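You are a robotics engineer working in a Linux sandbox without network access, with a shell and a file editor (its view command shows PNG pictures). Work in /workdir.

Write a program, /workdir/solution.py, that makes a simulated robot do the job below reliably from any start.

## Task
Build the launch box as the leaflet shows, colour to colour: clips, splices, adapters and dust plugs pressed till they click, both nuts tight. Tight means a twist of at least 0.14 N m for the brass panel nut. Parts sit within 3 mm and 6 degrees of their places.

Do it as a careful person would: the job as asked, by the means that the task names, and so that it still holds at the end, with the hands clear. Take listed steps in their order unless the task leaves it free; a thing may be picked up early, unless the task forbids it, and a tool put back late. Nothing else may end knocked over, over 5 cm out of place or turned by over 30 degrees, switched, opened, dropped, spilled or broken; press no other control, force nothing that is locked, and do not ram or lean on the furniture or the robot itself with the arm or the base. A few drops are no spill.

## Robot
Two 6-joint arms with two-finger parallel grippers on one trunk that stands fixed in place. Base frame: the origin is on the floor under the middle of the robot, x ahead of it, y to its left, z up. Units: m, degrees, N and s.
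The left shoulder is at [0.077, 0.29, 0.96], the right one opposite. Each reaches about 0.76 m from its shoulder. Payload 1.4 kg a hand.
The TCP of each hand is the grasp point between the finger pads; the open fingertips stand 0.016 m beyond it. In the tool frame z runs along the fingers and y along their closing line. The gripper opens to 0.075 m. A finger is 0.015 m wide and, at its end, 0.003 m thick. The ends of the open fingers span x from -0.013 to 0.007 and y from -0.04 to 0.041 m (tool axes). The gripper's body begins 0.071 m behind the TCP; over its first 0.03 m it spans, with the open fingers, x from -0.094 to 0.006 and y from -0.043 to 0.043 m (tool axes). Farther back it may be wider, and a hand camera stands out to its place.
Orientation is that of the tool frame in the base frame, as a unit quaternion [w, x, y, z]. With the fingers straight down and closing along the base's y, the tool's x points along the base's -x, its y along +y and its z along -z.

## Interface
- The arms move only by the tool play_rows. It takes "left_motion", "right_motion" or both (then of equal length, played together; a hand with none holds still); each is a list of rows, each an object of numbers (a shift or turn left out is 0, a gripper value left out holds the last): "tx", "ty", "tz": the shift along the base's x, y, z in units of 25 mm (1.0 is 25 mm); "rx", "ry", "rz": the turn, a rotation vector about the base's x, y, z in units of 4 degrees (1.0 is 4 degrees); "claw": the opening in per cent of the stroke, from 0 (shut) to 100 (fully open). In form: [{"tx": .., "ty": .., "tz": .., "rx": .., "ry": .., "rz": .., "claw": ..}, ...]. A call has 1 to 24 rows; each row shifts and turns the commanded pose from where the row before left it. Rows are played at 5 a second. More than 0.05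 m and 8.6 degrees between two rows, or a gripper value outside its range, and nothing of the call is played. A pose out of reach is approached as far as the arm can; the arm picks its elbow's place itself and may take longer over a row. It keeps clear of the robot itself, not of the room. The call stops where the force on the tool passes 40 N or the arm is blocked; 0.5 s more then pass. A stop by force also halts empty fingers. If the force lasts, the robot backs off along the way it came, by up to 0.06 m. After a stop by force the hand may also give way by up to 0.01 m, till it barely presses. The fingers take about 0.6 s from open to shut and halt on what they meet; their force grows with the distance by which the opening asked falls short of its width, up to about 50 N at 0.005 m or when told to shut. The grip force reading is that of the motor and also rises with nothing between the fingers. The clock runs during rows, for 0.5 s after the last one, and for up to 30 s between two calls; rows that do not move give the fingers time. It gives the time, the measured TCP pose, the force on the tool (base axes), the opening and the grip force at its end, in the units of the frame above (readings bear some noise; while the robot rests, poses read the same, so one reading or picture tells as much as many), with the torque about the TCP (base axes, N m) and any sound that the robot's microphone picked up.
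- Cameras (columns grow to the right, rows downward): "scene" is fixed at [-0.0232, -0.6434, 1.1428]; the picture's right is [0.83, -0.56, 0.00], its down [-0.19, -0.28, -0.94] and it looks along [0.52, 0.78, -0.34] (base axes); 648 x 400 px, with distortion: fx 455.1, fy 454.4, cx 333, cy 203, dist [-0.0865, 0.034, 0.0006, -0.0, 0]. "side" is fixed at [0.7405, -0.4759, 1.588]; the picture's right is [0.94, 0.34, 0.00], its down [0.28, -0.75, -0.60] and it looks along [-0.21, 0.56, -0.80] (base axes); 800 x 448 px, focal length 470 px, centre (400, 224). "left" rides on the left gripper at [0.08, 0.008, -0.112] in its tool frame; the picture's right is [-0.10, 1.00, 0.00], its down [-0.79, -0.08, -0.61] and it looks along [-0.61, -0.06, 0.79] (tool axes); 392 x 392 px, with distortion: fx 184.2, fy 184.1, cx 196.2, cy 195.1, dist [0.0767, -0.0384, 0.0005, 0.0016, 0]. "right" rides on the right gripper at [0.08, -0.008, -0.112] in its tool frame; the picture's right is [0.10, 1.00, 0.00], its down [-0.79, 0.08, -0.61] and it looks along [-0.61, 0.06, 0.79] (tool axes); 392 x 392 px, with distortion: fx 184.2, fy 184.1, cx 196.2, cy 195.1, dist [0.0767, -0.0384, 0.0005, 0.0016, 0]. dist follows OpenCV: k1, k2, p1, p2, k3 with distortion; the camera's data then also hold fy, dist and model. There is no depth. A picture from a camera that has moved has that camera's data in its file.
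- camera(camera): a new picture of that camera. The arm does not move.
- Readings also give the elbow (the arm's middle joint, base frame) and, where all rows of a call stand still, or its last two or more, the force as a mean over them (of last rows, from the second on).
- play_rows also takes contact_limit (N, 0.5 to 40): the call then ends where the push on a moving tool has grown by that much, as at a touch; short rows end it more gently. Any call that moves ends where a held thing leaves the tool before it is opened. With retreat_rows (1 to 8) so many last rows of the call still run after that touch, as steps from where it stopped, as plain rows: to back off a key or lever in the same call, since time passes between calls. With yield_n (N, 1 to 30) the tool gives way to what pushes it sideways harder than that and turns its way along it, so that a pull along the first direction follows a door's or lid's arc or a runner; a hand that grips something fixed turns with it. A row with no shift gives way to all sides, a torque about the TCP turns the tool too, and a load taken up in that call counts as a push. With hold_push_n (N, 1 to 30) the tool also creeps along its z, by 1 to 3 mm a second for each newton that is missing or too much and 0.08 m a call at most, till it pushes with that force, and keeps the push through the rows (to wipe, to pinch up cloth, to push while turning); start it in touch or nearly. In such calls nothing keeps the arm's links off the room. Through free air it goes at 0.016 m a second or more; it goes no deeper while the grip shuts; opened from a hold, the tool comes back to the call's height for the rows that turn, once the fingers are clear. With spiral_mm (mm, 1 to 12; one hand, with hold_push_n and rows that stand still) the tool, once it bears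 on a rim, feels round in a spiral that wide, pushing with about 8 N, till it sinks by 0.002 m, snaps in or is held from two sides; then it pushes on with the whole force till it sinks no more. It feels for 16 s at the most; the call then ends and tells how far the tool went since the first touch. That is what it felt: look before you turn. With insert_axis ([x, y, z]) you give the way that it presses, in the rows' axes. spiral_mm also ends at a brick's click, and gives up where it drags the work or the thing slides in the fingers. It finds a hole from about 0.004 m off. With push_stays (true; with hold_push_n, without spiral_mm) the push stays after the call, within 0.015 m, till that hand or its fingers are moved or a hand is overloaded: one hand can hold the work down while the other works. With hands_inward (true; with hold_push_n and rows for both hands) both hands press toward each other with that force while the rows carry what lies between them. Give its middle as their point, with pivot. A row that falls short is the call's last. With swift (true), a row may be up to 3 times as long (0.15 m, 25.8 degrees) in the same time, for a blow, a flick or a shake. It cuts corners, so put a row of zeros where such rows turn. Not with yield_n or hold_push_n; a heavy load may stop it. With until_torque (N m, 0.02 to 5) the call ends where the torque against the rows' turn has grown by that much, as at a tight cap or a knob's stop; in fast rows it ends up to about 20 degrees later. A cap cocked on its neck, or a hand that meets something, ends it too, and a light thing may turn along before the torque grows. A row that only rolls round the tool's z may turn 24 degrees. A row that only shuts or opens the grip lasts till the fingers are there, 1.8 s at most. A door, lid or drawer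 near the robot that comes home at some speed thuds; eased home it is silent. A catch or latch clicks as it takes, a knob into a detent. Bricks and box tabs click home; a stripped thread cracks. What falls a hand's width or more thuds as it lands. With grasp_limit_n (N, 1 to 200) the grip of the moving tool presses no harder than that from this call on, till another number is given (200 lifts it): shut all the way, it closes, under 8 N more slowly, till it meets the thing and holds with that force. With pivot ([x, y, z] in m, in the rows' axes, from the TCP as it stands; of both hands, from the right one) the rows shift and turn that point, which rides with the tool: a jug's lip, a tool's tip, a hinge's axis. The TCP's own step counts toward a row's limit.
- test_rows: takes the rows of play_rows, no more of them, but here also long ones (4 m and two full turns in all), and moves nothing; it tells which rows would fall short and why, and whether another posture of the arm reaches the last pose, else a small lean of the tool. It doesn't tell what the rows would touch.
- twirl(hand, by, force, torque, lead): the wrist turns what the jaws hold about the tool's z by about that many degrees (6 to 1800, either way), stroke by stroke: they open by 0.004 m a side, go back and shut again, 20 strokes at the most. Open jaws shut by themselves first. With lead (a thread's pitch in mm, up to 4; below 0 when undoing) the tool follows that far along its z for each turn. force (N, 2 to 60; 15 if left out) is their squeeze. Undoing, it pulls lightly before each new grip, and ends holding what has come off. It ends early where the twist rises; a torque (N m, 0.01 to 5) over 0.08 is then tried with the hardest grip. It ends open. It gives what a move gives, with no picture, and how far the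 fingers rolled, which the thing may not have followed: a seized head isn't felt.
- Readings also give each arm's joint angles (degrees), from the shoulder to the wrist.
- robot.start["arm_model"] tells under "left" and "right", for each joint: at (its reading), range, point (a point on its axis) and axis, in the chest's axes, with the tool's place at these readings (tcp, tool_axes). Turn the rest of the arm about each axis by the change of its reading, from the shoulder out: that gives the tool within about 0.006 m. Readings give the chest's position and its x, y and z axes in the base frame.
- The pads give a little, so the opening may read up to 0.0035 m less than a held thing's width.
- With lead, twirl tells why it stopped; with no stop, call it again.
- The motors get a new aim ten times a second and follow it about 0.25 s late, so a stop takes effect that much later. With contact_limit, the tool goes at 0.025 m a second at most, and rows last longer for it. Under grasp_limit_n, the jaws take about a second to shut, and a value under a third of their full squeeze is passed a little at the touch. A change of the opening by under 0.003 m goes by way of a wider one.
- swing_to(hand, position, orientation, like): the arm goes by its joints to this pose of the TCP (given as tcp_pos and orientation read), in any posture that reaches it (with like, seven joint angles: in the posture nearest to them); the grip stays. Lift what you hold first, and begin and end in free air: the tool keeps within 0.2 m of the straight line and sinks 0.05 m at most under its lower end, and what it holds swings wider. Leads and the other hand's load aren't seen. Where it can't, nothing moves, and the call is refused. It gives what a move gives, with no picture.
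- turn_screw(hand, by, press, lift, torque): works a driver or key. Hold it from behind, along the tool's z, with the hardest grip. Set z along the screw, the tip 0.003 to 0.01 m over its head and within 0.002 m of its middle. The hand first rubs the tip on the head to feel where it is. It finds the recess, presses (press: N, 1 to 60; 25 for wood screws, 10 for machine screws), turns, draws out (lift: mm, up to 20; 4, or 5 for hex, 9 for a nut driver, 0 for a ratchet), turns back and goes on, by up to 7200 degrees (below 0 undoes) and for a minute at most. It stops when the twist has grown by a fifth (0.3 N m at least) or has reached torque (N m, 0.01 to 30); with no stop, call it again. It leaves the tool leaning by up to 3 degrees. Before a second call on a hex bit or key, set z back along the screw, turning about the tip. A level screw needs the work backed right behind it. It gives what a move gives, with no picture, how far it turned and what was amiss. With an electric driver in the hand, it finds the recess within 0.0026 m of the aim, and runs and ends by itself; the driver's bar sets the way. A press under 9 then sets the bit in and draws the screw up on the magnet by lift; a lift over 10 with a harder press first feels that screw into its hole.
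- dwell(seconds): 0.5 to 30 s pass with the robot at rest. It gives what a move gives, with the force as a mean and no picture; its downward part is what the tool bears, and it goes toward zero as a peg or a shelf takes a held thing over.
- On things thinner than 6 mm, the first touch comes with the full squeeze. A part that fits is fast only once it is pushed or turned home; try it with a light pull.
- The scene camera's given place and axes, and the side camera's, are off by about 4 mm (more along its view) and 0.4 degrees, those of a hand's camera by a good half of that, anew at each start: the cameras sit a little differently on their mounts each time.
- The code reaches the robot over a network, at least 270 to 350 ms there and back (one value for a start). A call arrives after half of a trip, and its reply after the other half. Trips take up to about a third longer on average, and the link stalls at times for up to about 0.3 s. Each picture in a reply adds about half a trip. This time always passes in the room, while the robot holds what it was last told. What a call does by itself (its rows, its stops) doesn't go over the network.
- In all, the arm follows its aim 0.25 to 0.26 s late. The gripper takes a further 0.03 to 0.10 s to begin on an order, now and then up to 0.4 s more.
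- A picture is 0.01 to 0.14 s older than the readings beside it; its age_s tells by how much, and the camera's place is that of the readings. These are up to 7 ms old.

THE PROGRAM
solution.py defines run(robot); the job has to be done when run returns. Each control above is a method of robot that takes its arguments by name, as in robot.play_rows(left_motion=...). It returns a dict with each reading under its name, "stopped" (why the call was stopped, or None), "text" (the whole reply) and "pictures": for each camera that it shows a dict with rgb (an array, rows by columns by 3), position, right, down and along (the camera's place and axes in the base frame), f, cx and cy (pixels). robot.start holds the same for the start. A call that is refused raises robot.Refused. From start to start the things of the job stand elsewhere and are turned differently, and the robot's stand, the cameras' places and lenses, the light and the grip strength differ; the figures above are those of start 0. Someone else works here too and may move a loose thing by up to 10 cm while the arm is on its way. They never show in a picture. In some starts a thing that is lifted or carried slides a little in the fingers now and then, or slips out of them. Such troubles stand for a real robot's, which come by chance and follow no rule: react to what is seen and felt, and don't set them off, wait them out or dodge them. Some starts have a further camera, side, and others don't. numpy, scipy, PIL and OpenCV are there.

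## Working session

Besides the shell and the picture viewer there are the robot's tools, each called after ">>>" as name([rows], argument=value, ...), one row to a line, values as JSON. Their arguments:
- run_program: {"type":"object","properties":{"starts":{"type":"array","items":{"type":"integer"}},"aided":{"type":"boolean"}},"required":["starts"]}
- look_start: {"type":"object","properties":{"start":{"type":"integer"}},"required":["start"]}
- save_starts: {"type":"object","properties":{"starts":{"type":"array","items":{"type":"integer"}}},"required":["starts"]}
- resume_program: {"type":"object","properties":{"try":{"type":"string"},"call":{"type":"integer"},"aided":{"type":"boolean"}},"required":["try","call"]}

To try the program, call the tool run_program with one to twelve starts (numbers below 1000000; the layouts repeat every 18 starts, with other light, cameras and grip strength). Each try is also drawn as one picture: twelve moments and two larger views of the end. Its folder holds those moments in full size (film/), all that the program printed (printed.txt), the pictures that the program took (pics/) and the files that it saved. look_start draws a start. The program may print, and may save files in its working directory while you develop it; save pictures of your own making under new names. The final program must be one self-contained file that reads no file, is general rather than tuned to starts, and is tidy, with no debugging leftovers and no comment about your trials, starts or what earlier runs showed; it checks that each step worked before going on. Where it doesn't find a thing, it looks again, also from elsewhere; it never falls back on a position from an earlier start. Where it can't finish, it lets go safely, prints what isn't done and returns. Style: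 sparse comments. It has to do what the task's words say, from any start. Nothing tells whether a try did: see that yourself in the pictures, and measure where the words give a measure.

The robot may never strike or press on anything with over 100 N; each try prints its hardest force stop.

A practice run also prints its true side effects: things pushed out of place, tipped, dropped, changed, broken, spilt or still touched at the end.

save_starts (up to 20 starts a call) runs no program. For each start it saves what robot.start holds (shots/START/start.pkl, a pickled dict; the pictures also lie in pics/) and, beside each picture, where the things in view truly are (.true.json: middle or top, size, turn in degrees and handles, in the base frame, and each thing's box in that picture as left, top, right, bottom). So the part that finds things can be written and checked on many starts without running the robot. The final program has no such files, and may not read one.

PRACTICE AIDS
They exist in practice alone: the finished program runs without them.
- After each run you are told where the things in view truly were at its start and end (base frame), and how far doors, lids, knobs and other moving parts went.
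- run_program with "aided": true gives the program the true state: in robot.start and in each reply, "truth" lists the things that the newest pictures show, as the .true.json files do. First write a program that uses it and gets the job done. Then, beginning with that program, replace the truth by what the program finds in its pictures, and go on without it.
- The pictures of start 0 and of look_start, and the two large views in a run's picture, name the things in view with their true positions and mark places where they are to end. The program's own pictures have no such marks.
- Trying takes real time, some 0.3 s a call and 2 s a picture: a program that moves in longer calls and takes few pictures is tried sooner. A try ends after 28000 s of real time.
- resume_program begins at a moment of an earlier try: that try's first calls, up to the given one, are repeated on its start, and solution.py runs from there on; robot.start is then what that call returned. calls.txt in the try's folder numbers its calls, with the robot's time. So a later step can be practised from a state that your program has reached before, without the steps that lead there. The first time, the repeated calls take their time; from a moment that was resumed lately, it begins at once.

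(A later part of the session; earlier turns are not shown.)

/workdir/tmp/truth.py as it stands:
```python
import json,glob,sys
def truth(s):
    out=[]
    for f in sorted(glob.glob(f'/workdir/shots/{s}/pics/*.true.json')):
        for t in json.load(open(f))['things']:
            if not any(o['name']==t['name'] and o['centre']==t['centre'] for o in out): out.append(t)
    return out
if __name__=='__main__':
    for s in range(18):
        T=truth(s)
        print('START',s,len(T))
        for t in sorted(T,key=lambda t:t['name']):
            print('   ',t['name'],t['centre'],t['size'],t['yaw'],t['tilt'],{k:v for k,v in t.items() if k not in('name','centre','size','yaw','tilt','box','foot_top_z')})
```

View /workdir/tmp/side0.png

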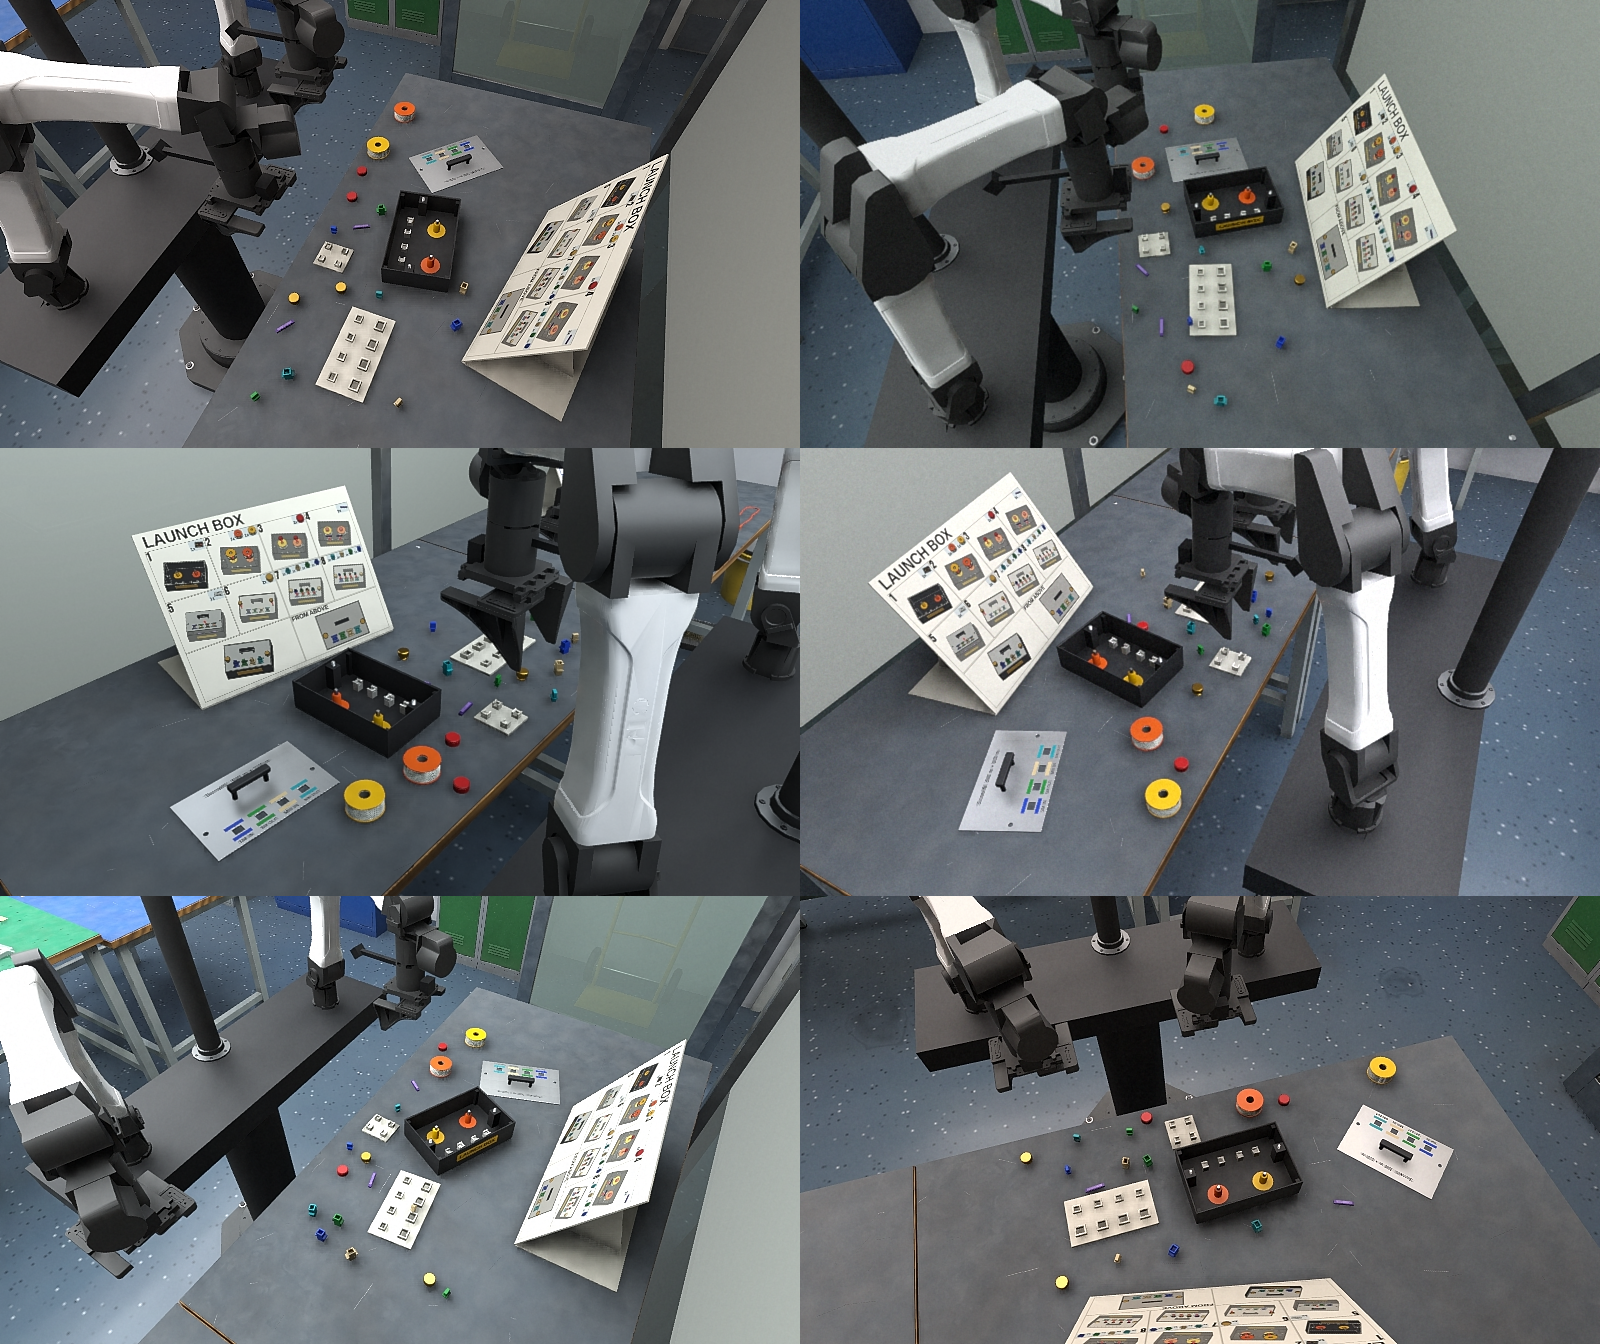

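View /workdir/tmp/side1.png

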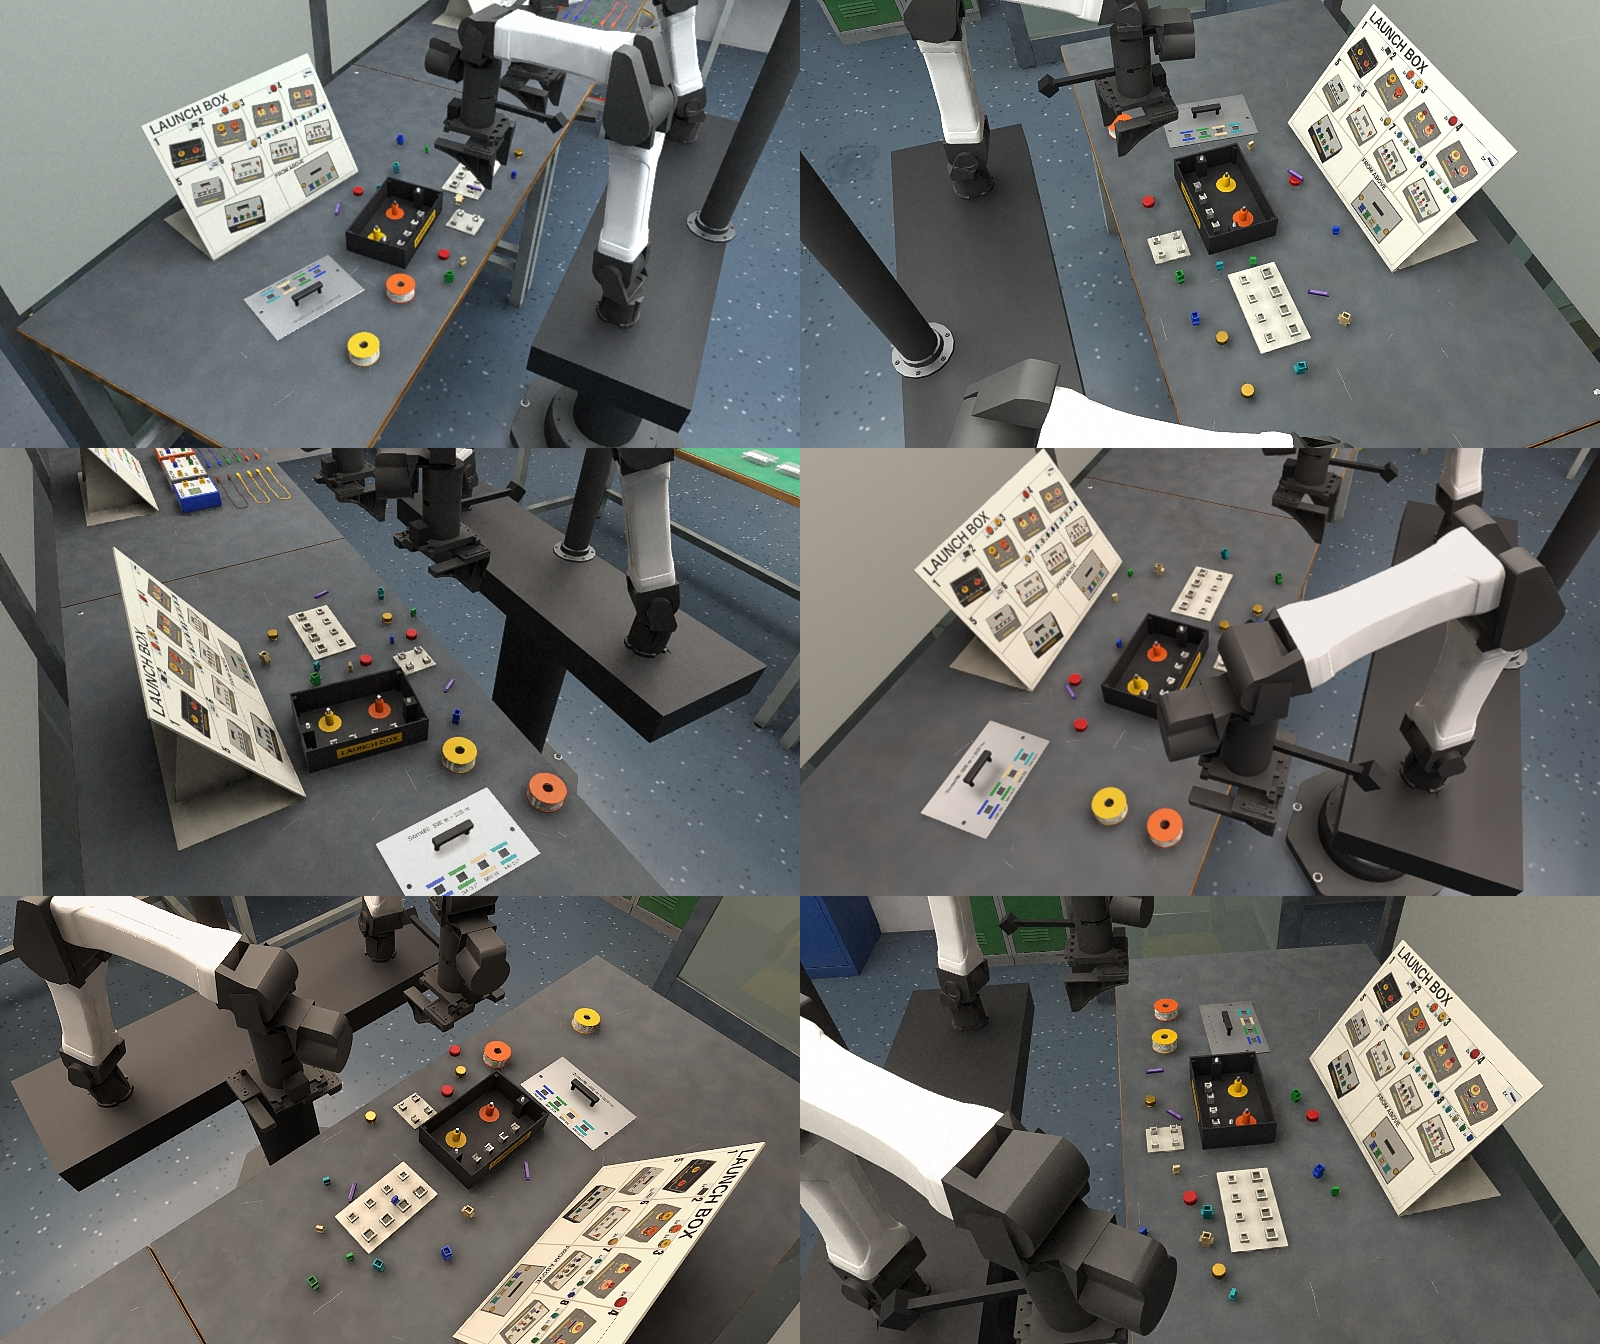

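View /workdir/tmp/side2.png

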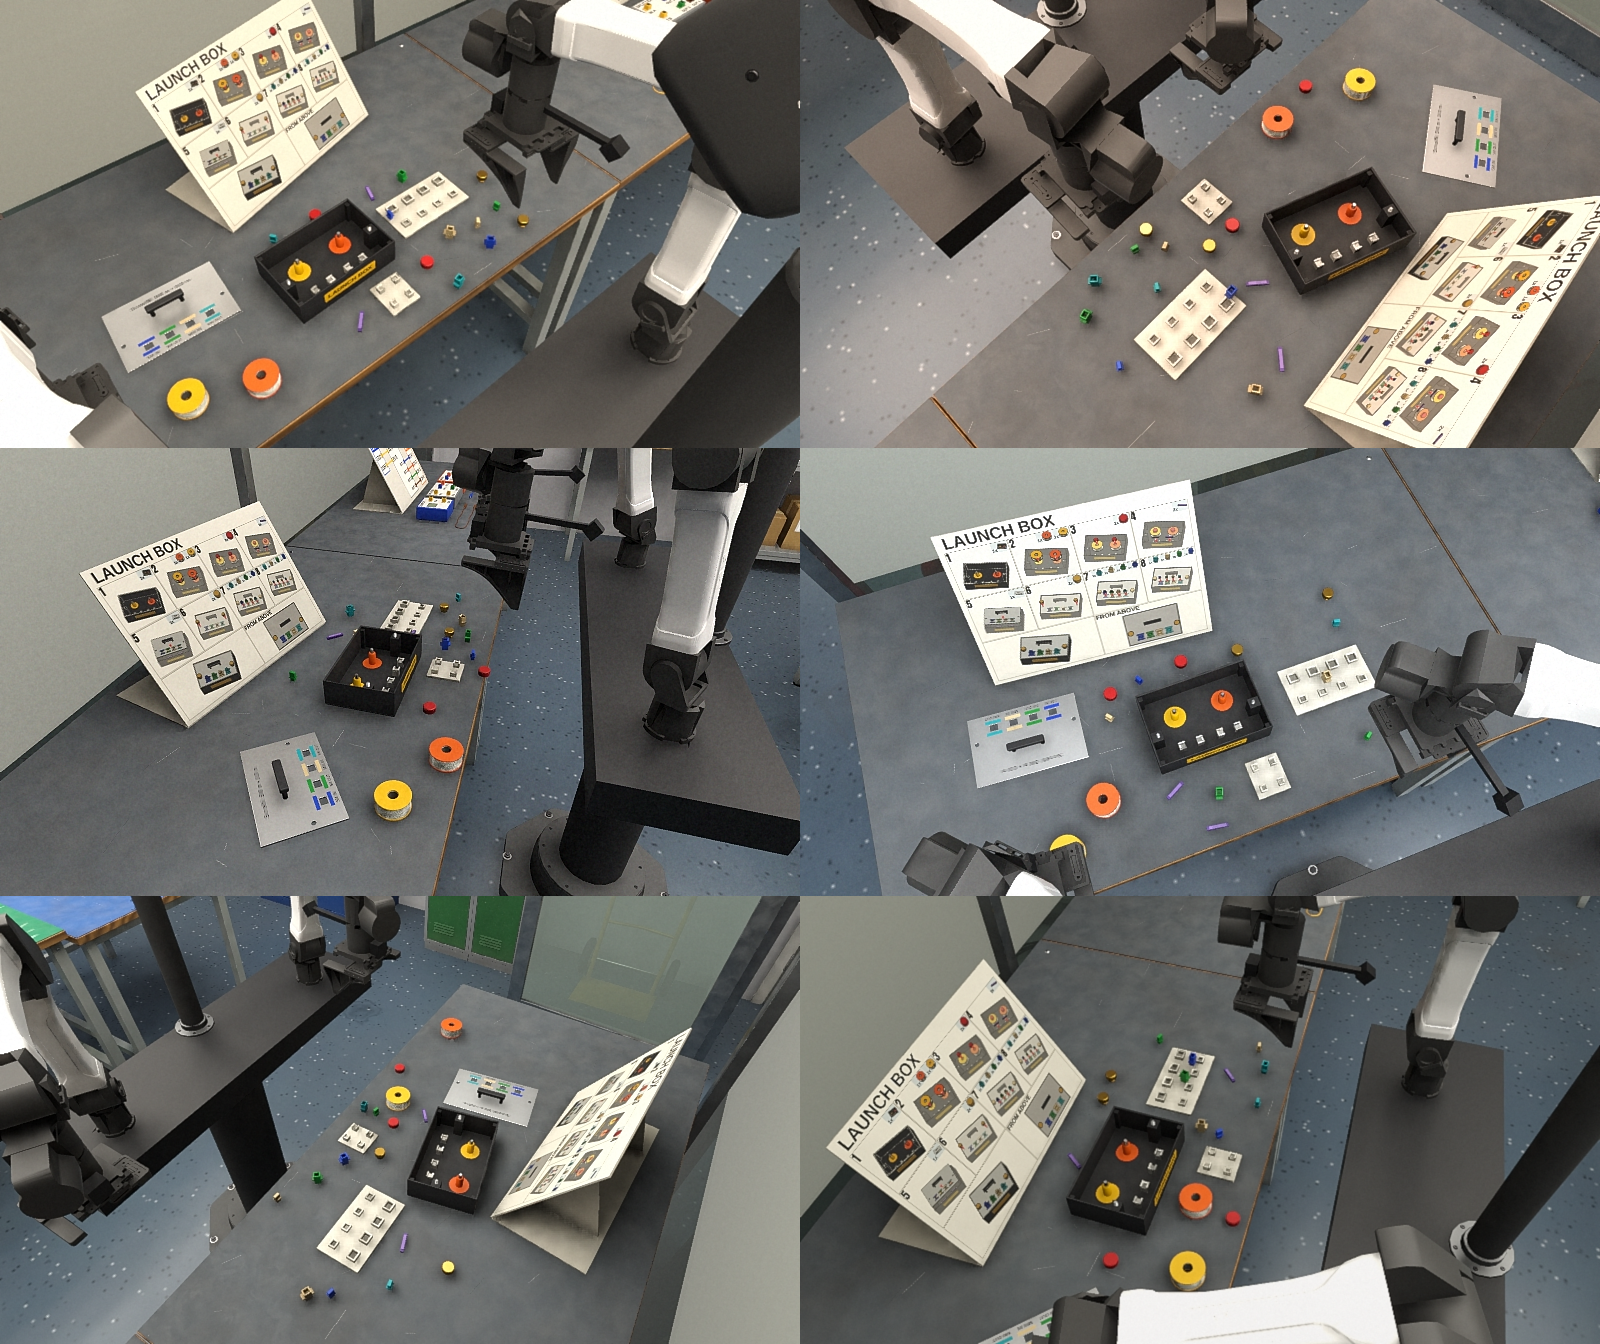

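```bash
cd /workdir; cat > tmp/t2.py <<'E'
from truth import truth
import pickle, numpy as np
z0={'dust plug':0.750,'panel adapter':.753,'nut':.749,'clip':.746,'splice':.743,'spool':.753,'port panel':.754,'case':.769}
allp={}
for s in range(18):
    T=truth(s)
    d=pickle.load(open(f'/workdir/shots/{s}/start.pkl','rb'))
    c=[t for t in T if t['name']=='launch case'][0]; p=[t for t in T if t['name']=='port panel'][0]
    print('START',s,len(T),'case',c['centre'],c['yaw'],'panel',p['centre'],p['yaw'],list(d['pictures']),d['left_tcp_pos'],d['right_tcp_pos'])
    for t in T:
        k=[k for k in z0 if k in t['name']][0]
        allp.setdefault(k,[]).append(t['centre'])
        if t['tilt'] or abs(t['centre'][2]-z0[k])>.0015: print('     ',t['name'],t['centre'],t['yaw'],t['tilt'],t['foot_top_z'])
    print('      names', sorted(set(t['name'] for t in T)-{'launch case','port panel','hub clip','mechanical splice','brass panel nut','yellow launch spool','orange launch spool'}-{f'{c} {k}' for c in('blue','green','beige') for k in ('dust plug','panel adapter')}))
for k,v in allp.items(): print(k,np.min(v,0),np.max(v,0))
E
cd tmp; python3 t2.py
```

```text
START 0 16 case [0.587, 0.083, 0.769] -80.0 panel [0.585, 0.349, 0.754] -135.0 ['scene', 'right', 'left', 'side'] [0.3033, 0.1376, 1.0196] [0.3144, -0.1083, 0.9682]
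      names []
START 1 16 case [0.562, 0.121, 0.769] 5.0 panel [0.527, 0.296, 0.754] -176.0 ['scene', 'right', 'left', 'side'] [0.2989, 0.1478, 1.0078] [0.2584, -0.0908, 1.0096]
      blue dust plug [0.426, -0.163, 0.756] 89.0 0 [0.746, 0.767]
      names []
START 2 16 case [0.551, 0.071, 0.769] 2.0 panel [0.535, 0.314, 0.754] -94.0 ['scene', 'right', 'left', 'side'] [0.2578, 0.088, 0.9985] [0.3197, -0.2297, 0.9683]
      names []
START 3 16 case [0.561, 0.094, 0.769] -8.0 panel [0.578, 0.399, 0.754] -66.0 ['scene', 'right', 'left', 'side'] [0.312, 0.1141, 0.9687] [0.3173, -0.1054, 0.9689]
      names []
START 4 16 case [0.533, 0.164, 0.769] 64.0 panel [0.582, 0.413, 0.754] -159.0 ['scene', 'right', 'left', 'side'] [0.328, 0.2147, 0.9686] [0.2839, -0.4282, 0.9663]
      beige dust plug [0.55, -0.063, 0.757] 100.0 43 [0.744, 0.769]
      names []
START 5 16 case [0.546, 0.114, 0.769] -89.0 panel [0.577, 0.442, 0.754] -139.0 ['scene', 'right', 'left', 'side'] [0.3121, 0.1162, 0.9681] [0.3437, -0.1867, 0.9676]
      names []
START 6 16 case [0.545, 0.181, 0.769] -86.0 panel [0.61, 0.435, 0.754] 67.0 ['scene', 'right', 'left', 'side'] [0.3187, 0.2346, 1.0199] [0.3216, -0.09, 0.9679]
      mechanical splice [0.446, -0.02, 0.756] 1.0 0 [0.753, 0.76]
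      beige panel adapter [0.464, 0.024, 0.746] 17.0 89 [0.74, 0.751]
      names []
START 7 16 case [0.502, 0.205, 0.769] -89.0 panel [0.551, 0.442, 0.754] -5.0 ['scene', 'right', 'left', 'side'] [0.3125, 0.2389, 0.9666] [0.2879, -0.4221, 0.9637]
      mechanical splice [0.665, 0.222, 0.756] 119.0 0 [0.752, 0.759]
      names []
START 8 16 case [0.539, 0.146, 0.769] 172.0 panel [0.51, 0.422, 0.754] -178.0 ['scene', 'right', 'left', 'side'] [0.3176, 0.0987, 0.9694] [0.3479, -0.1842, 0.9688]
      names []
START 9 16 case [0.552, 0.169, 0.769] -91.0 panel [0.742, 0.482, 0.754] -91.0 ['scene', 'right', 'left', 'side'] [0.2526, 0.4754, 0.9658] [0.3138, -0.11, 0.968]
      names []
START 10 16 case [0.493, 0.204, 0.769] 91.0 panel [0.558, 0.411, 0.754] -3.0 ['scene', 'right', 'left', 'side'] [0.3411, 0.1997, 0.9686] [0.3189, -0.0971, 0.9693]
      mechanical splice [0.434, -0.064, 0.743] 128.0 90 [0.74, 0.746]
      blue dust plug [0.501, -0.018, 0.757] -85.0 6 [0.746, 0.768]
      names []
START 11 16 case [0.555, 0.11, 0.769] -90.0 panel [0.604, 0.369, 0.754] 92.0 ['scene', 'right', 'left', 'side'] [0.2875, 0.1695, 0.9941] [0.2749, -0.4474, 0.9987]
      names []
START 12 16 case [0.543, -0.053, 0.769] -88.0 panel [0.631, 0.211, 0.754] -93.0 ['scene', 'right', 'left', 'side'] [0.3077, 0.3749, 0.966] [0.2924, -0.2641, 1.0186]
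      blue dust plug [0.558, -0.21, 0.757] -172.0 5 [0.746, 0.768]
      names []
START 13 16 case [0.571, 0.042, 0.769] 69.0 panel [0.616, 0.367, 0.754] 119.0 ['scene', 'right', 'left', 'side'] [0.2732, 0.0258, 0.9698] [0.3079, -0.2459, 1.0014]
      blue panel adapter [0.515, -0.157, 0.759] 92.0 0 [0.746, 0.772]
      names []
START 14 16 case [0.549, 0.152, 0.769] -90.0 panel [0.595, 0.452, 0.754] -52.0 ['scene', 'right', 'left', 'side'] [0.2997, 0.1469, 0.9678] [0.3125, -0.1148, 0.9685]
      mechanical splice [0.52, -0.018, 0.749] -98.0 0 [0.746, 0.753]
      names []
START 15 16 case [0.505, 0.21, 0.769] -90.0 panel [0.583, 0.519, 0.754] 86.0 ['scene', 'right', 'left', 'side'] [0.2156, 0.5071, 1.0127] [0.2707, -0.0384, 0.9679]
      beige panel adapter [0.5, -0.031, 0.759] 1.0 0 [0.746, 0.772]
      names []
START 16 16 case [0.631, 0.035, 0.769] -78.0 panel [0.615, 0.263, 0.754] -171.0 ['scene', 'right', 'left', 'side'] [0.2924, 0.1616, 1.0072] [0.2648, -0.46, 0.9667]
      names []
START 17 16 case [0.515, -0.039, 0.769] -90.0 panel [0.515, 0.288, 0.754] 45.0 ['scene', 'right', 'left', 'side'] [0.3019, 0.3923, 0.9662] [0.2914, -0.2642, 0.9669]
      blue panel adapter [0.492, -0.332, 0.759] 86.0 0 [0.746, 0.772]
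      green panel adapter [0.492, -0.282, 0.759] 165.0 0 [0.746, 0.772]
      names []
case [ 0.493 -0.053  0.769] [0.631 0.21  0.769]
spool [ 0.335 -0.017  0.753] [0.547 0.647 0.753]
port panel [0.51  0.211 0.754] [0.742 0.519 0.754]
clip [ 0.305 -0.25   0.746] [0.71  0.426 0.746]
splice [ 0.319 -0.343  0.743] [0.697 0.301 0.756]
nut [ 0.331 -0.423  0.749] [0.73  0.274 0.749]
panel adapter [ 0.337 -0.396  0.746] [0.708 0.266 0.759]
dust plug [ 0.298 -0.414  0.75 ] [0.731 0.368 0.757]
```

```bash
cd /workdir; cat > solution.py <<'E'
import numpy as np, pickle, time, os, sys
from scipy.spatial.transform import Rotation as Rot

LOG=[]
def quat2R(q): return Rot.from_quat([q[1],q[2],q[3],q[0]]).as_matrix()
def down(yaw,pitch=0):
    return Rot.from_euler('z',yaw,degrees=True).as_matrix()@np.diag([-1.,1,-1])@Rot.from_euler('y',pitch,degrees=True).as_matrix()

def run(robot):
    print(os.getcwd(), sys.version, os.cpu_count())
    st={'r':robot.start}
    cmd={h:(np.array(robot.start[h+'_tcp_pos']),quat2R(robot.start[h+'_orientation'])) for h in('left','right')}
    def move(h,p,R,claw=None,step=0.03):
        p0,R0=cmd[h]
        d=np.array(p)-p0; rv=Rot.from_matrix(R@R0.T).as_rotvec(degrees=True)
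        n=int(max(1,np.ceil(np.linalg.norm(d)/step),np.ceil(np.linalg.norm(rv)/7)))
        row=dict(zip(('tx','ty','tz','rx','ry','rz'),map(float,np.r_[d/n/.025,rv/n/4])))
        if claw is not None: row['claw']=claw
        rows=[row]*n
        while rows:
            t=time.time()
            r=robot.play_rows(**{h+'_motion':rows[:24]}); rows=rows[24:]
            print('real',time.time()-t)
        cmd[h]=(np.array(p),R)
        print('cmd',h,np.round(p,4),'got',r[h+'_tcp_pos'],'angerr',np.round(Rot.from_matrix(quat2R(r[h+'_orientation'])@R.T).as_rotvec(degrees=True),2),r['stopped'],list(r['pictures']),r['time'],r[h+'_force'])
        LOG.append(r)
        return r
    def cam(c):
        t=time.time()
        r=robot.camera(camera=c); LOG.append(r); print('cam real',time.time()-t, r.get('time')); return r
    r=move('right',[.35,-.3,.97],down(0))
    print(r['text']); print(r.keys())
    r=cam('left'); print(r['text']); print(r.keys())
    move('left',[.587,.083,.90],down(0)); cam('left')
    move('left',[.587,.083,.84],down(0)); cam('left')
    move('left',[.587,.083,.84],down(0,-25)); cam('left')
    move('left',[.587,.083,.84],down(0,25)); cam('left')
    move('left',[.587,.083,.84],down(90,0)); cam('left')
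    move('left',[.587,.083,.84],down(0,0)); cam('left')
    move('left',[.585,.349,.84],down(0,0)); cam('left')
    move('left',[.585,.349,.81],down(0,0)); cam('left')
    move('left',[.471,.137,.81],down(0,0)); cam('left')
    move('left',[.471,.137,.79],down(0,0),claw=30); cam('left')
    move('left',[.42,.07,.79],down(0,0),claw=0); cam('left')
    pickle.dump(LOG,open('log.pkl','wb'))
E
```

```text
(no output)
```

>>> run_program(starts=[0], aided=true)

```text
start 0: the program ran to its end; ended at 33 s after 24 calls; force stops 0; side effects: none; picture: runs/003_start0/film.png
truly, at the start (base frame, m): launch case middle [0.587, 0.083, 0.769], turned -80.0 degrees; yellow launch spool middle [0.39, 0.32, 0.753], turned 154.0 degrees; orange launch spool middle [0.405, 0.473, 0.753], turned -49.0 degrees; port panel middle [0.585, 0.349, 0.754], turned -135.0 degrees; hub clip middle [0.38, 0.238, 0.746], turned 68.0 degrees; hub clip middle [0.39, 0.155, 0.746], turned -101.0 degrees; mechanical splice middle [0.399, -0.186, 0.743], turned 56.0 degrees; mechanical splice middle [0.444, 0.084, 0.743], turned 27.0 degrees; brass panel nut middle [0.469, -0.077, 0.749], turned -30.0 degrees; brass panel nut middle [0.392, -0.131, 0.749], turned -114.0 degrees; blue panel adapter middle [0.708, -0.075, 0.753], turned 51.0 degrees; blue dust plug middle [0.393, 0.051, 0.75], turned -171.0 degrees; green panel adapter middle [0.471, 0.137, 0.753], turned 31.0 degrees; green dust plug middle [0.417, -0.323, 0.75], turned 64.0 degrees; beige panel adapter middle [0.7, 0.007, 0.753], turned 86.0 degrees; beige dust plug middle [0.655, -0.247, 0.75], turned 67.0 degrees
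truly, at the end (base frame, m): launch case middle [0.587, 0.083, 0.769], turned -80.0 degrees; yellow launch spool middle [0.39, 0.32, 0.753], turned 154.0 degrees; orange launch spool middle [0.405, 0.473, 0.753], turned -49.0 degrees; port panel middle [0.585, 0.349, 0.754], turned -135.0 degrees; hub clip middle [0.38, 0.238, 0.746], turned 68.0 degrees; hub clip middle [0.39, 0.155, 0.746], turned -101.0 degrees; mechanical splice middle [0.399, -0.186, 0.743], turned 56.0 degrees; mechanical splice middle [0.444, 0.084, 0.743], turned 27.0 degrees; brass panel nut middle [0.469, -0.077, 0.749], turned -30.0 degrees; brass panel nut middle [0.392, -0.131, 0.749], turned -114.0 degrees; blue panel adapter middle [0.708, -0.075, 0.753], turned 51.0 degrees; blue dust plug middle [0.393, 0.051, 0.75], turned -171.0 degrees; green panel adapter middle [0.471, 0.137, 0.753], turned 31.0 degrees; green dust plug middle [0.417, -0.323, 0.75], turned 64.0 degrees; beige panel adapter middle [0.7, 0.007, 0.753], turned 86.0 degrees; beige dust plug middle [0.655, -0.247, 0.75], turned 67.0 degrees
01, 0.96]
chest axes: [[1.0, 0.0, 0.0], [0.0, 1.0, 0.0], [0.0, 0.0, 1.0]]
dict_keys(['stopped', 'text', 'time', 'left_tcp_pos', 'left_orientation', 'left_force', 'left_torque', 'left_grip_width', 'left_grip_force', 'left_joint angles', 'left_elbow', 'right_tcp_pos', 'right_orientation', 'right_force', 'right_torque', 'right_grip_width', 'right_grip_force', 'right_joint angles', 'right_elbow', "right joints allow a turn about the tool's z of", 'chest position', 'chest axes', 'truth', 'pictures'])
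cam real 1.5001728534698486 None
taken
dict_keys(['stopped', 'text', 'taken', 'truth', 'pictures'])
real 1.6619348526000977
cmd left [0.587 0.083 0.9  ] got [0.4147, 0.1138, 0.9726] angerr [-0.57 -0.34  0.  ] None [] 4.7 [-8.6, 2.7, -3.5]
cam real 1.3874342441558838 None
real 2.027545928955078
cmd left [0.587 0.083 0.84 ] got [0.4164, 0.1133, 0.9078] angerr [-0.46  0.11 -0.11] None [] 6.7 [9.0, -4.4, 1.4]
cam real 1.436685562133789 None
real 1.635317087173462
cmd left [0.587 0.083 0.84 ] got [0.4162, 0.1161, 0.9071] angerr [-0.29  0.4  -0.3 ] None [] 9.1 [-1.1, 0.9, 0.0]
cam real 1.7025401592254639 None
real 1.8888485431671143
cmd left [0.587 0.083 0.84 ] got [0.4133, 0.1168, 0.9115] angerr [ -0.02 -15.6   -0.11] None [] 11.9 [-9.3, 2.5, -1.9]
cam real 2.2379207611083984 None
real 3.1011404991149902
cmd left [0.587 0.083 0.84 ] got [0.417, 0.1165, 0.9047] angerr [14.3  -0.16 -1.71] None [] 16.0 [6.9, -2.3, 1.6]
cam real 1.7142784595489502 None
real 3.2232604026794434
cmd left [0.587 0.083 0.84 ] got [0.4153, 0.1183, 0.9058] angerr [  0.23 -14.48   0.57] None [] 20.2 [7.3, -4.5, 0.9]
cam real 2.104705810546875 None
real 2.34881591796875
cmd left [0.585 0.349 0.84 ] got [0.4106, 0.3811, 0.9086] angerr [ -0.11 -15.06   0.23] None [] 23.4 [-4.5, -1.4, -1.3]
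cam real 1.530472993850708 None
real 1.0143566131591797
cmd left [0.585 0.349 0.81 ] got [0.4149, 0.3828, 0.8844] angerr [ -0.11 -15.51   0.11] None [] 25.0 [2.7, 0.4, 2.4]
cam real 1.239386796951294 None
real 3.112506151199341
cmd left [0.471 0.137 0.81 ] got [0.3015, 0.1697, 0.8776] angerr [ -1.15 -15.17   0.  ] None [] 28.2 [3.5, -0.8, 1.0]
cam real 1.3559174537658691 None
real 1.4105336666107178
cmd left [0.471 0.137 0.79 ] got [0.2989, 0.1697, 0.8593] angerr [ -0.8  -15.06  -0.11] None [] 30.4 [0.6, 0.3, 0.2]
cam real 2.0782856941223145 None
real 1.3109853267669678
cmd left [0.42 0.07 0.79] got [0.2463, 0.107, 0.8557] angerr [ -0.8  -14.36  -0.23] None [] 32.3 [-2.7, 4.2, -0.5]
cam real 1.2488713264465332 None
```

```bash
cd /workdir; ls runs/003_start0 runs/003_start0/*/ | head -70; head -50 runs/003_start0/printed.txt; cat runs/003_start0/calls.txt | cut -c1-300; python3 -c "
import pickle
L=pickle.load(open('runs/003_start0/log.pkl','rb'))
print(L[2]['text']); print(L[8]['text']); print(L[3]['pictures']['left'].keys()); print(L[3]['taken']); print(L[3]['truth'])
"
```

```text
runs/003_start0:
calls.txt
film
film.png
log.pkl
pics
printed.txt
solution.py

runs/003_start0/film/:
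00_0s.png
01_5s.png
02_5s.png
03_12s.png
04_12s.png
05_20s.png
06_20s.png
07_25s.png
08_25s.png
09_30s.png
10_30s.png
11_33s.png

runs/003_start0/pics/:
000_left.json
000_left.png
000_right.json
000_right.png
000_scene.json
000_scene.png
000_side.json
000_side.png
002_left.json
002_left.png
004_left.json
004_left.png
007_left.json
007_left.png
009_left.json
009_left.png
012_left.json
012_left.png
014_left.json
014_left.png
017_left.json
017_left.png
019_left.json
019_left.png
021_left.json
021_left.png
024_left.json
024_left.png
027_left.json
027_left.png
029_left.json
029_left.png
/workdir/runs/003_start0 3.13.15 (main, Aug  5 2026, 12:25:43) [GCC 15.3.0] 2
real 1.9396369457244873
cmd right [ 0.35 -0.3   0.97] got [0.3477, -0.3, 0.9717] angerr [-0.11 -0.23 -0.11] None [] 2.3 [0.2, -0.3, -0.4]
time: 2.3
left_tcp_pos: [0.3035, 0.1378, 1.0196]
left_orientation: [-0.001, 0.001, 1.0, -0.005]
left_force: [0.5, -0.4, -0.3]
left_torque: [-0.02, 0.02, 0.0]
left_grip_width: 0.075
left_grip_force: 0.0
left_joint angles: [29.2, 13.3, 0.0, 80.7, 85.8, 89.5, 29.1]
left_elbow: [0.1302, 0.261, 1.2171]
right_tcp_pos: [0.3477, -0.3, 0.9717]
right_orientation: [0.002, 0.001, 1.0, -0.001]
right_force: [0.2, -0.3, -0.4]
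right_torque: [0.04, 0.04, 0.0]
right_grip_width: 0.075
right_grip_force: 0.0
right_joint angles: [0.0, 12.9, 0.0, 92.0, 74.9, 90.1, 0.1]
right_elbow: [0.1389, -0.3, 1.2168]
right joints allow a turn about the tool's z of: [120.0, -120.0]
chest position: [-0.0001, 0.0001, 0.96]
chest axes: [[1.0, 0.0, 0.0], [0.0, 1.0, 0.0], [0.0, 0.0, 1.0]]
dict_keys(['stopped', 'text', 'time', 'left_tcp_pos', 'left_orientation', 'left_force', 'left_torque', 'left_grip_width', 'left_grip_force', 'left_joint angles', 'left_elbow', 'right_tcp_pos', 'right_orientation', 'right_force', 'right_torque', 'right_grip_width', 'right_grip_force', 'right_joint angles', 'right_elbow', "right joints allow a turn about the tool's z of", 'chest position', 'chest axes', 'truth', 'pictures'])
cam real 1.5001728534698486 None
taken
dict_keys(['stopped', 'text', 'taken', 'truth', 'pictures'])
real 1.6619348526000977
cmd left [0.587 0.083 0.9  ] got [0.4147, 0.1138, 0.9726] angerr [-0.57 -0.34  0.  ] None [] 4.7 [-8.6, 2.7, -3.5]
cam real 1.3874342441558838 None
real 2.027545928955078
cmd left [0.587 0.083 0.84 ] got [0.4164, 0.1133, 0.9078] angerr [-0.46  0.11 -0.11] None [] 6.7 [9.0, -4.4, 1.4]
cam real 1.436685562133789 None
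real 1.635317087173462
cmd left [0.587 0.083 0.84 ] got [0.4162, 0.1161, 0.9071] angerr [-0.29  0.4  -0.3 ] None [] 9.1 [-1.1, 0.9, 0.0]
cam real 1.7025401592254639 None
real 1.8888485431671143
cmd left [0.587 0.083 0.84 ] got [0.4133, 0.1168, 0.9115] angerr [ -0.02 -15.6   -0.11] None [] 11.9 [-9.3, 2.5, -1.9]
cam real 2.2379207611083984 None
real 3.1011404991149902
cmd left [0.587 0.083 0.84 ] got [0.417, 0.1165, 0.9047] angerr [14.3  -0.16 -1.71] None [] 16.0 [6.9, -2.3, 1.6]
cam real 1.7142784595489502 None
real 3.2232604026794434
cmd left [0.587 0.083 0.84 ] got [0.4153, 0.1183, 0.9058] angerr [  0.23 -14.48   0.57] None [] 20.2 [7.3, -4.5, 0.9]
cam real 2.104705810546875 None
real 2.34881591796875
cmd left [0.585 0.349 0.84 ] got [0.4106, 0.3811, 0.9086] angerr [ -0.11 -15.06   0.23] None [] 23.4 [-4.5, -1.4, -1.3]
cam real 1.530472993850708 None
real 1.0143566131591797
cmd left [0.585 0.349 0.81 ] got [0.4149, 0.3828, 0.8844] angerr [ -0.11 -15.51   0.11] None [] 25.0 [2.7, 0.4, 2.4]
1 2.3 s play_rows
2 2.7 s camera
3 4.7 s play_rows
4 5.0 s camera
5 6.7 s play_rows
6 7.1 s camera
7 9.1 s play_rows
8 9.4 s camera
9 11.9 s play_rows
10 12.2 s camera
11 16.0 s play_rows
12 16.4 s camera
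13 20.2 s play_rows
14 20.6 s camera
15 23.4 s play_rows
16 23.8 s camera
17 25.0 s play_rows
18 25.4 s camera
19 28.2 s play_rows
20 28.6 s camera
21 30.4 s play_rows
22 30.7 s camera
23 32.3 s play_rows
24 32.7 s camera
time: 4.7
left_tcp_pos: [0.4147, 0.1138, 0.9726]
left_orientation: [0.003, 0.0, 1.0, -0.005]
left_force: [-8.6, 2.7, -3.5]
left_torque: [-0.01, -0.03, 0.04]
left_grip_width: 0.075
left_grip_force: 0.0
left_joint angles: [24.9, 40.5, 0.0, 51.2, 87.8, 89.6, 24.8]
left_elbow: [0.234, 0.2189, 1.1609]
left hand out of reach, approached as far as the arm can: row 5 (row 5: joint 4 at its end (1 is at the shoulder); short by 0.017 m and 0.0 degrees)
right_tcp_pos: [0.3478, -0.3003, 0.9716]
right_orientation: [0.002, 0.002, 1.0, 0.0]
right_force: [-1.7, 0.7, -1.3]
right_torque: [-0.04, 0.03, -0.05]
right_grip_width: 0.075
right_grip_force: 0.1
right_joint angles: [0.0, 13.0, 0.0, 92.0, 74.9, 90.0, 0.1]
right_elbow: [0.1389, -0.3, 1.2168]
left joints allow a turn about the tool's z of: [20.0, -90.0]
chest position: [-0.0001, 0.0001, 0.96]
chest axes: [[1.0, 0.0, 0.0], [0.0, 1.0, 0.0], [0.0, 0.0, 1.0]]
time: 11.9
left_tcp_pos: [0.4133, 0.1168, 0.9115]
left_orientation: [-0.082, 0.001, 0.997, 0.0]
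left_force: [-9.3, 2.5, -1.9]
left_torque: [0.06, -0.05, 0.07]
left_grip_width: 0.075
left_grip_force: 0.1
left_joint angles: [23.4, 49.5, 0.0, 51.9, 87.2, 86.3, 23.1]
left_elbow: [0.2631, 0.2119, 1.1312]
left hand out of reach, approached as far as the arm can: row 7 (row 7: joint 4 at its end (1 is at the shoulder); short by 0.001 m and 6.0 degrees)
right_tcp_pos: [0.348, -0.3003, 0.9717]
right_orientation: [0.002, 0.002, 1.0, 0.0]
right_force: [-1.6, -0.7, -2.1]
right_torque: [-0.02, 0.03, 0.0]
right_grip_width: 0.075
right_grip_force: 0.0
right_joint angles: [-0.1, 13.0, 0.0, 91.9, 74.9, 90.0, 0.1]
right_elbow: [0.1389, -0.3, 1.2168]
left joints allow a turn about the tool's z of: [20.0, -90.0]
chest position: [-0.0001, 0.0001, 0.96]
chest axes: [[1.0, 0.0, 0.0], [0.0, 1.0, 0.0], [0.0, 0.0, 1.0]]
dict_keys(['position', 'right', 'down', 'along', 'f', 'cx', 'cy', 'fy', 'dist', 'model', 'age_s', 'rgb'])

[{'name': 'launch case', 'centre': [0.587, 0.083, 0.769], 'size': [0.206, 0.136, 0.058], 'yaw': -80.0, 'tilt': 0, 'foot_top_z': [0.74, 0.798]}, {'name': 'yellow launch spool', 'centre': [0.39, 0.32, 0.753], 'size': [0.056, 0.056, 0.026], 'yaw': 154.0, 'tilt': 0, 'foot_top_z': [0.74, 0.766]}, {'name': 'orange launch spool', 'centre': [0.405, 0.473, 0.753], 'size': [0.056, 0.056, 0.026], 'yaw': -49.0, 'tilt': 0, 'foot_top_z': [0.74, 0.766]}, {'name': 'port panel', 'centre': [0.585, 0.349, 0.754], 'size': [0.198, 0.128, 0.029], 'yaw': -135.0, 'tilt': 0, 'foot_top_z': [0.74, 0.769]}, {'name': 'hub clip', 'centre': [0.38, 0.238, 0.746], 'size': [0.024, 0.024, 0.012], 'yaw': 68.0, 'tilt': 0, 'foot_top_z': [0.74, 0.752]}, {'name': 'hub clip', 'centre': [0.39, 0.155, 0.746], 'size': [0.024, 0.024, 0.012], 'yaw': -101.0, 'tilt': 0, 'foot_top_z': [0.74, 0.752]}, {'name': 'mechanical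 splice', 'centre': [0.399, -0.186, 0.743], 'size': [0.038, 0.006, 0.007], 'yaw': 56.0, 'tilt': 0, 'foot_top_z': [0.74, 0.747]}, {'name': 'mechanical splice', 'centre': [0.444, 0.084, 0.743], 'size': [0.038, 0.006, 0.007], 'yaw': 27.0, 'tilt': 0, 'foot_top_z': [0.74, 0.747]}, {'name': 'brass panel nut', 'centre': [0.469, -0.077, 0.749], 'size': [0.022, 0.022, 0.018], 'yaw': -30.0, 'tilt': 0, 'foot_top_z': [0.74, 0.758]}, {'name': 'brass panel nut', 'centre': [0.392, -0.131, 0.749], 'size': [0.022, 0.022, 0.018], 'yaw': -114.0, 'tilt': 0, 'foot_top_z': [0.74, 0.758]}, {'name': 'blue panel adapter', 'centre': [0.708, -0.075, 0.753], 'size': [0.022, 0.011, 0.026], 'yaw': 51.0, 'tilt': 0, 'foot_top_z': [0.74, 0.766]}, {'name': 'blue dust plug', 'centre': [0.393, 0.051, 0.75], 'size': [0.013, 0.011, 0.021], 'yaw': -171.0, 'tilt': 0, 'foot_top_z': [0.74, 0.761]}, {'name': 'green panel adapter', 'centre': [0.471, 0.137, 0.753], 'size': [0.022, 0.011, 0.026], 'yaw': 31.0, 'tilt': 0, 'foot_top_z': [0.74, 0.766]}, {'name': 'green dust plug', 'centre': [0.417, -0.323, 0.75], 'size': [0.013, 0.011, 0.021], 'yaw': 64.0, 'tilt': 0, 'foot_top_z': [0.74, 0.761]}, {'name': 'beige panel adapter', 'centre': [0.7, 0.007, 0.753], 'size': [0.022, 0.011, 0.026], 'yaw': 86.0, 'tilt': 0, 'foot_top_z': [0.74, 0.766]}, {'name': 'beige dust plug', 'centre': [0.655, -0.247, 0.75], 'size': [0.013, 0.011, 0.021], 'yaw': 67.0, 'tilt': 0, 'foot_top_z': [0.74, 0.761]}]
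```

```bash
cd /workdir; cat > tmp/mont.py <<'E'
import cv2,numpy as np,sys
def mont(ims,out,cols=3,s=1.0):
    ims=[cv2.imread(i) if isinstance(i,str) else i for i in ims]
    ims=[cv2.resize(i,None,fx=s,fy=s,interpolation=cv2.INTER_CUBIC) for i in ims]
    h=max(i.shape[0] for i in ims); w=max(i.shape[1] for i in ims)
    rows=(len(ims)+cols-1)//cols
    g=np.zeros((rows*h,cols*w,3),np.uint8)
    for k,i in enumerate(ims):
        g[k//cols*h:k//cols*h+i.shape[0],k%cols*w:k%cols*w+i.shape[1]]=i
    cv2.imwrite(out,g)
if __name__=='__main__':
    mont(sys.argv[4:],sys.argv[1],int(sys.argv[2]),float(sys.argv[3]))
E
python3 tmp/mont.py tmp/a.png 3 1.4 runs/003_start0/pics/{007,012,014,021,024,029}_left.png
```

```text
(no output)
```

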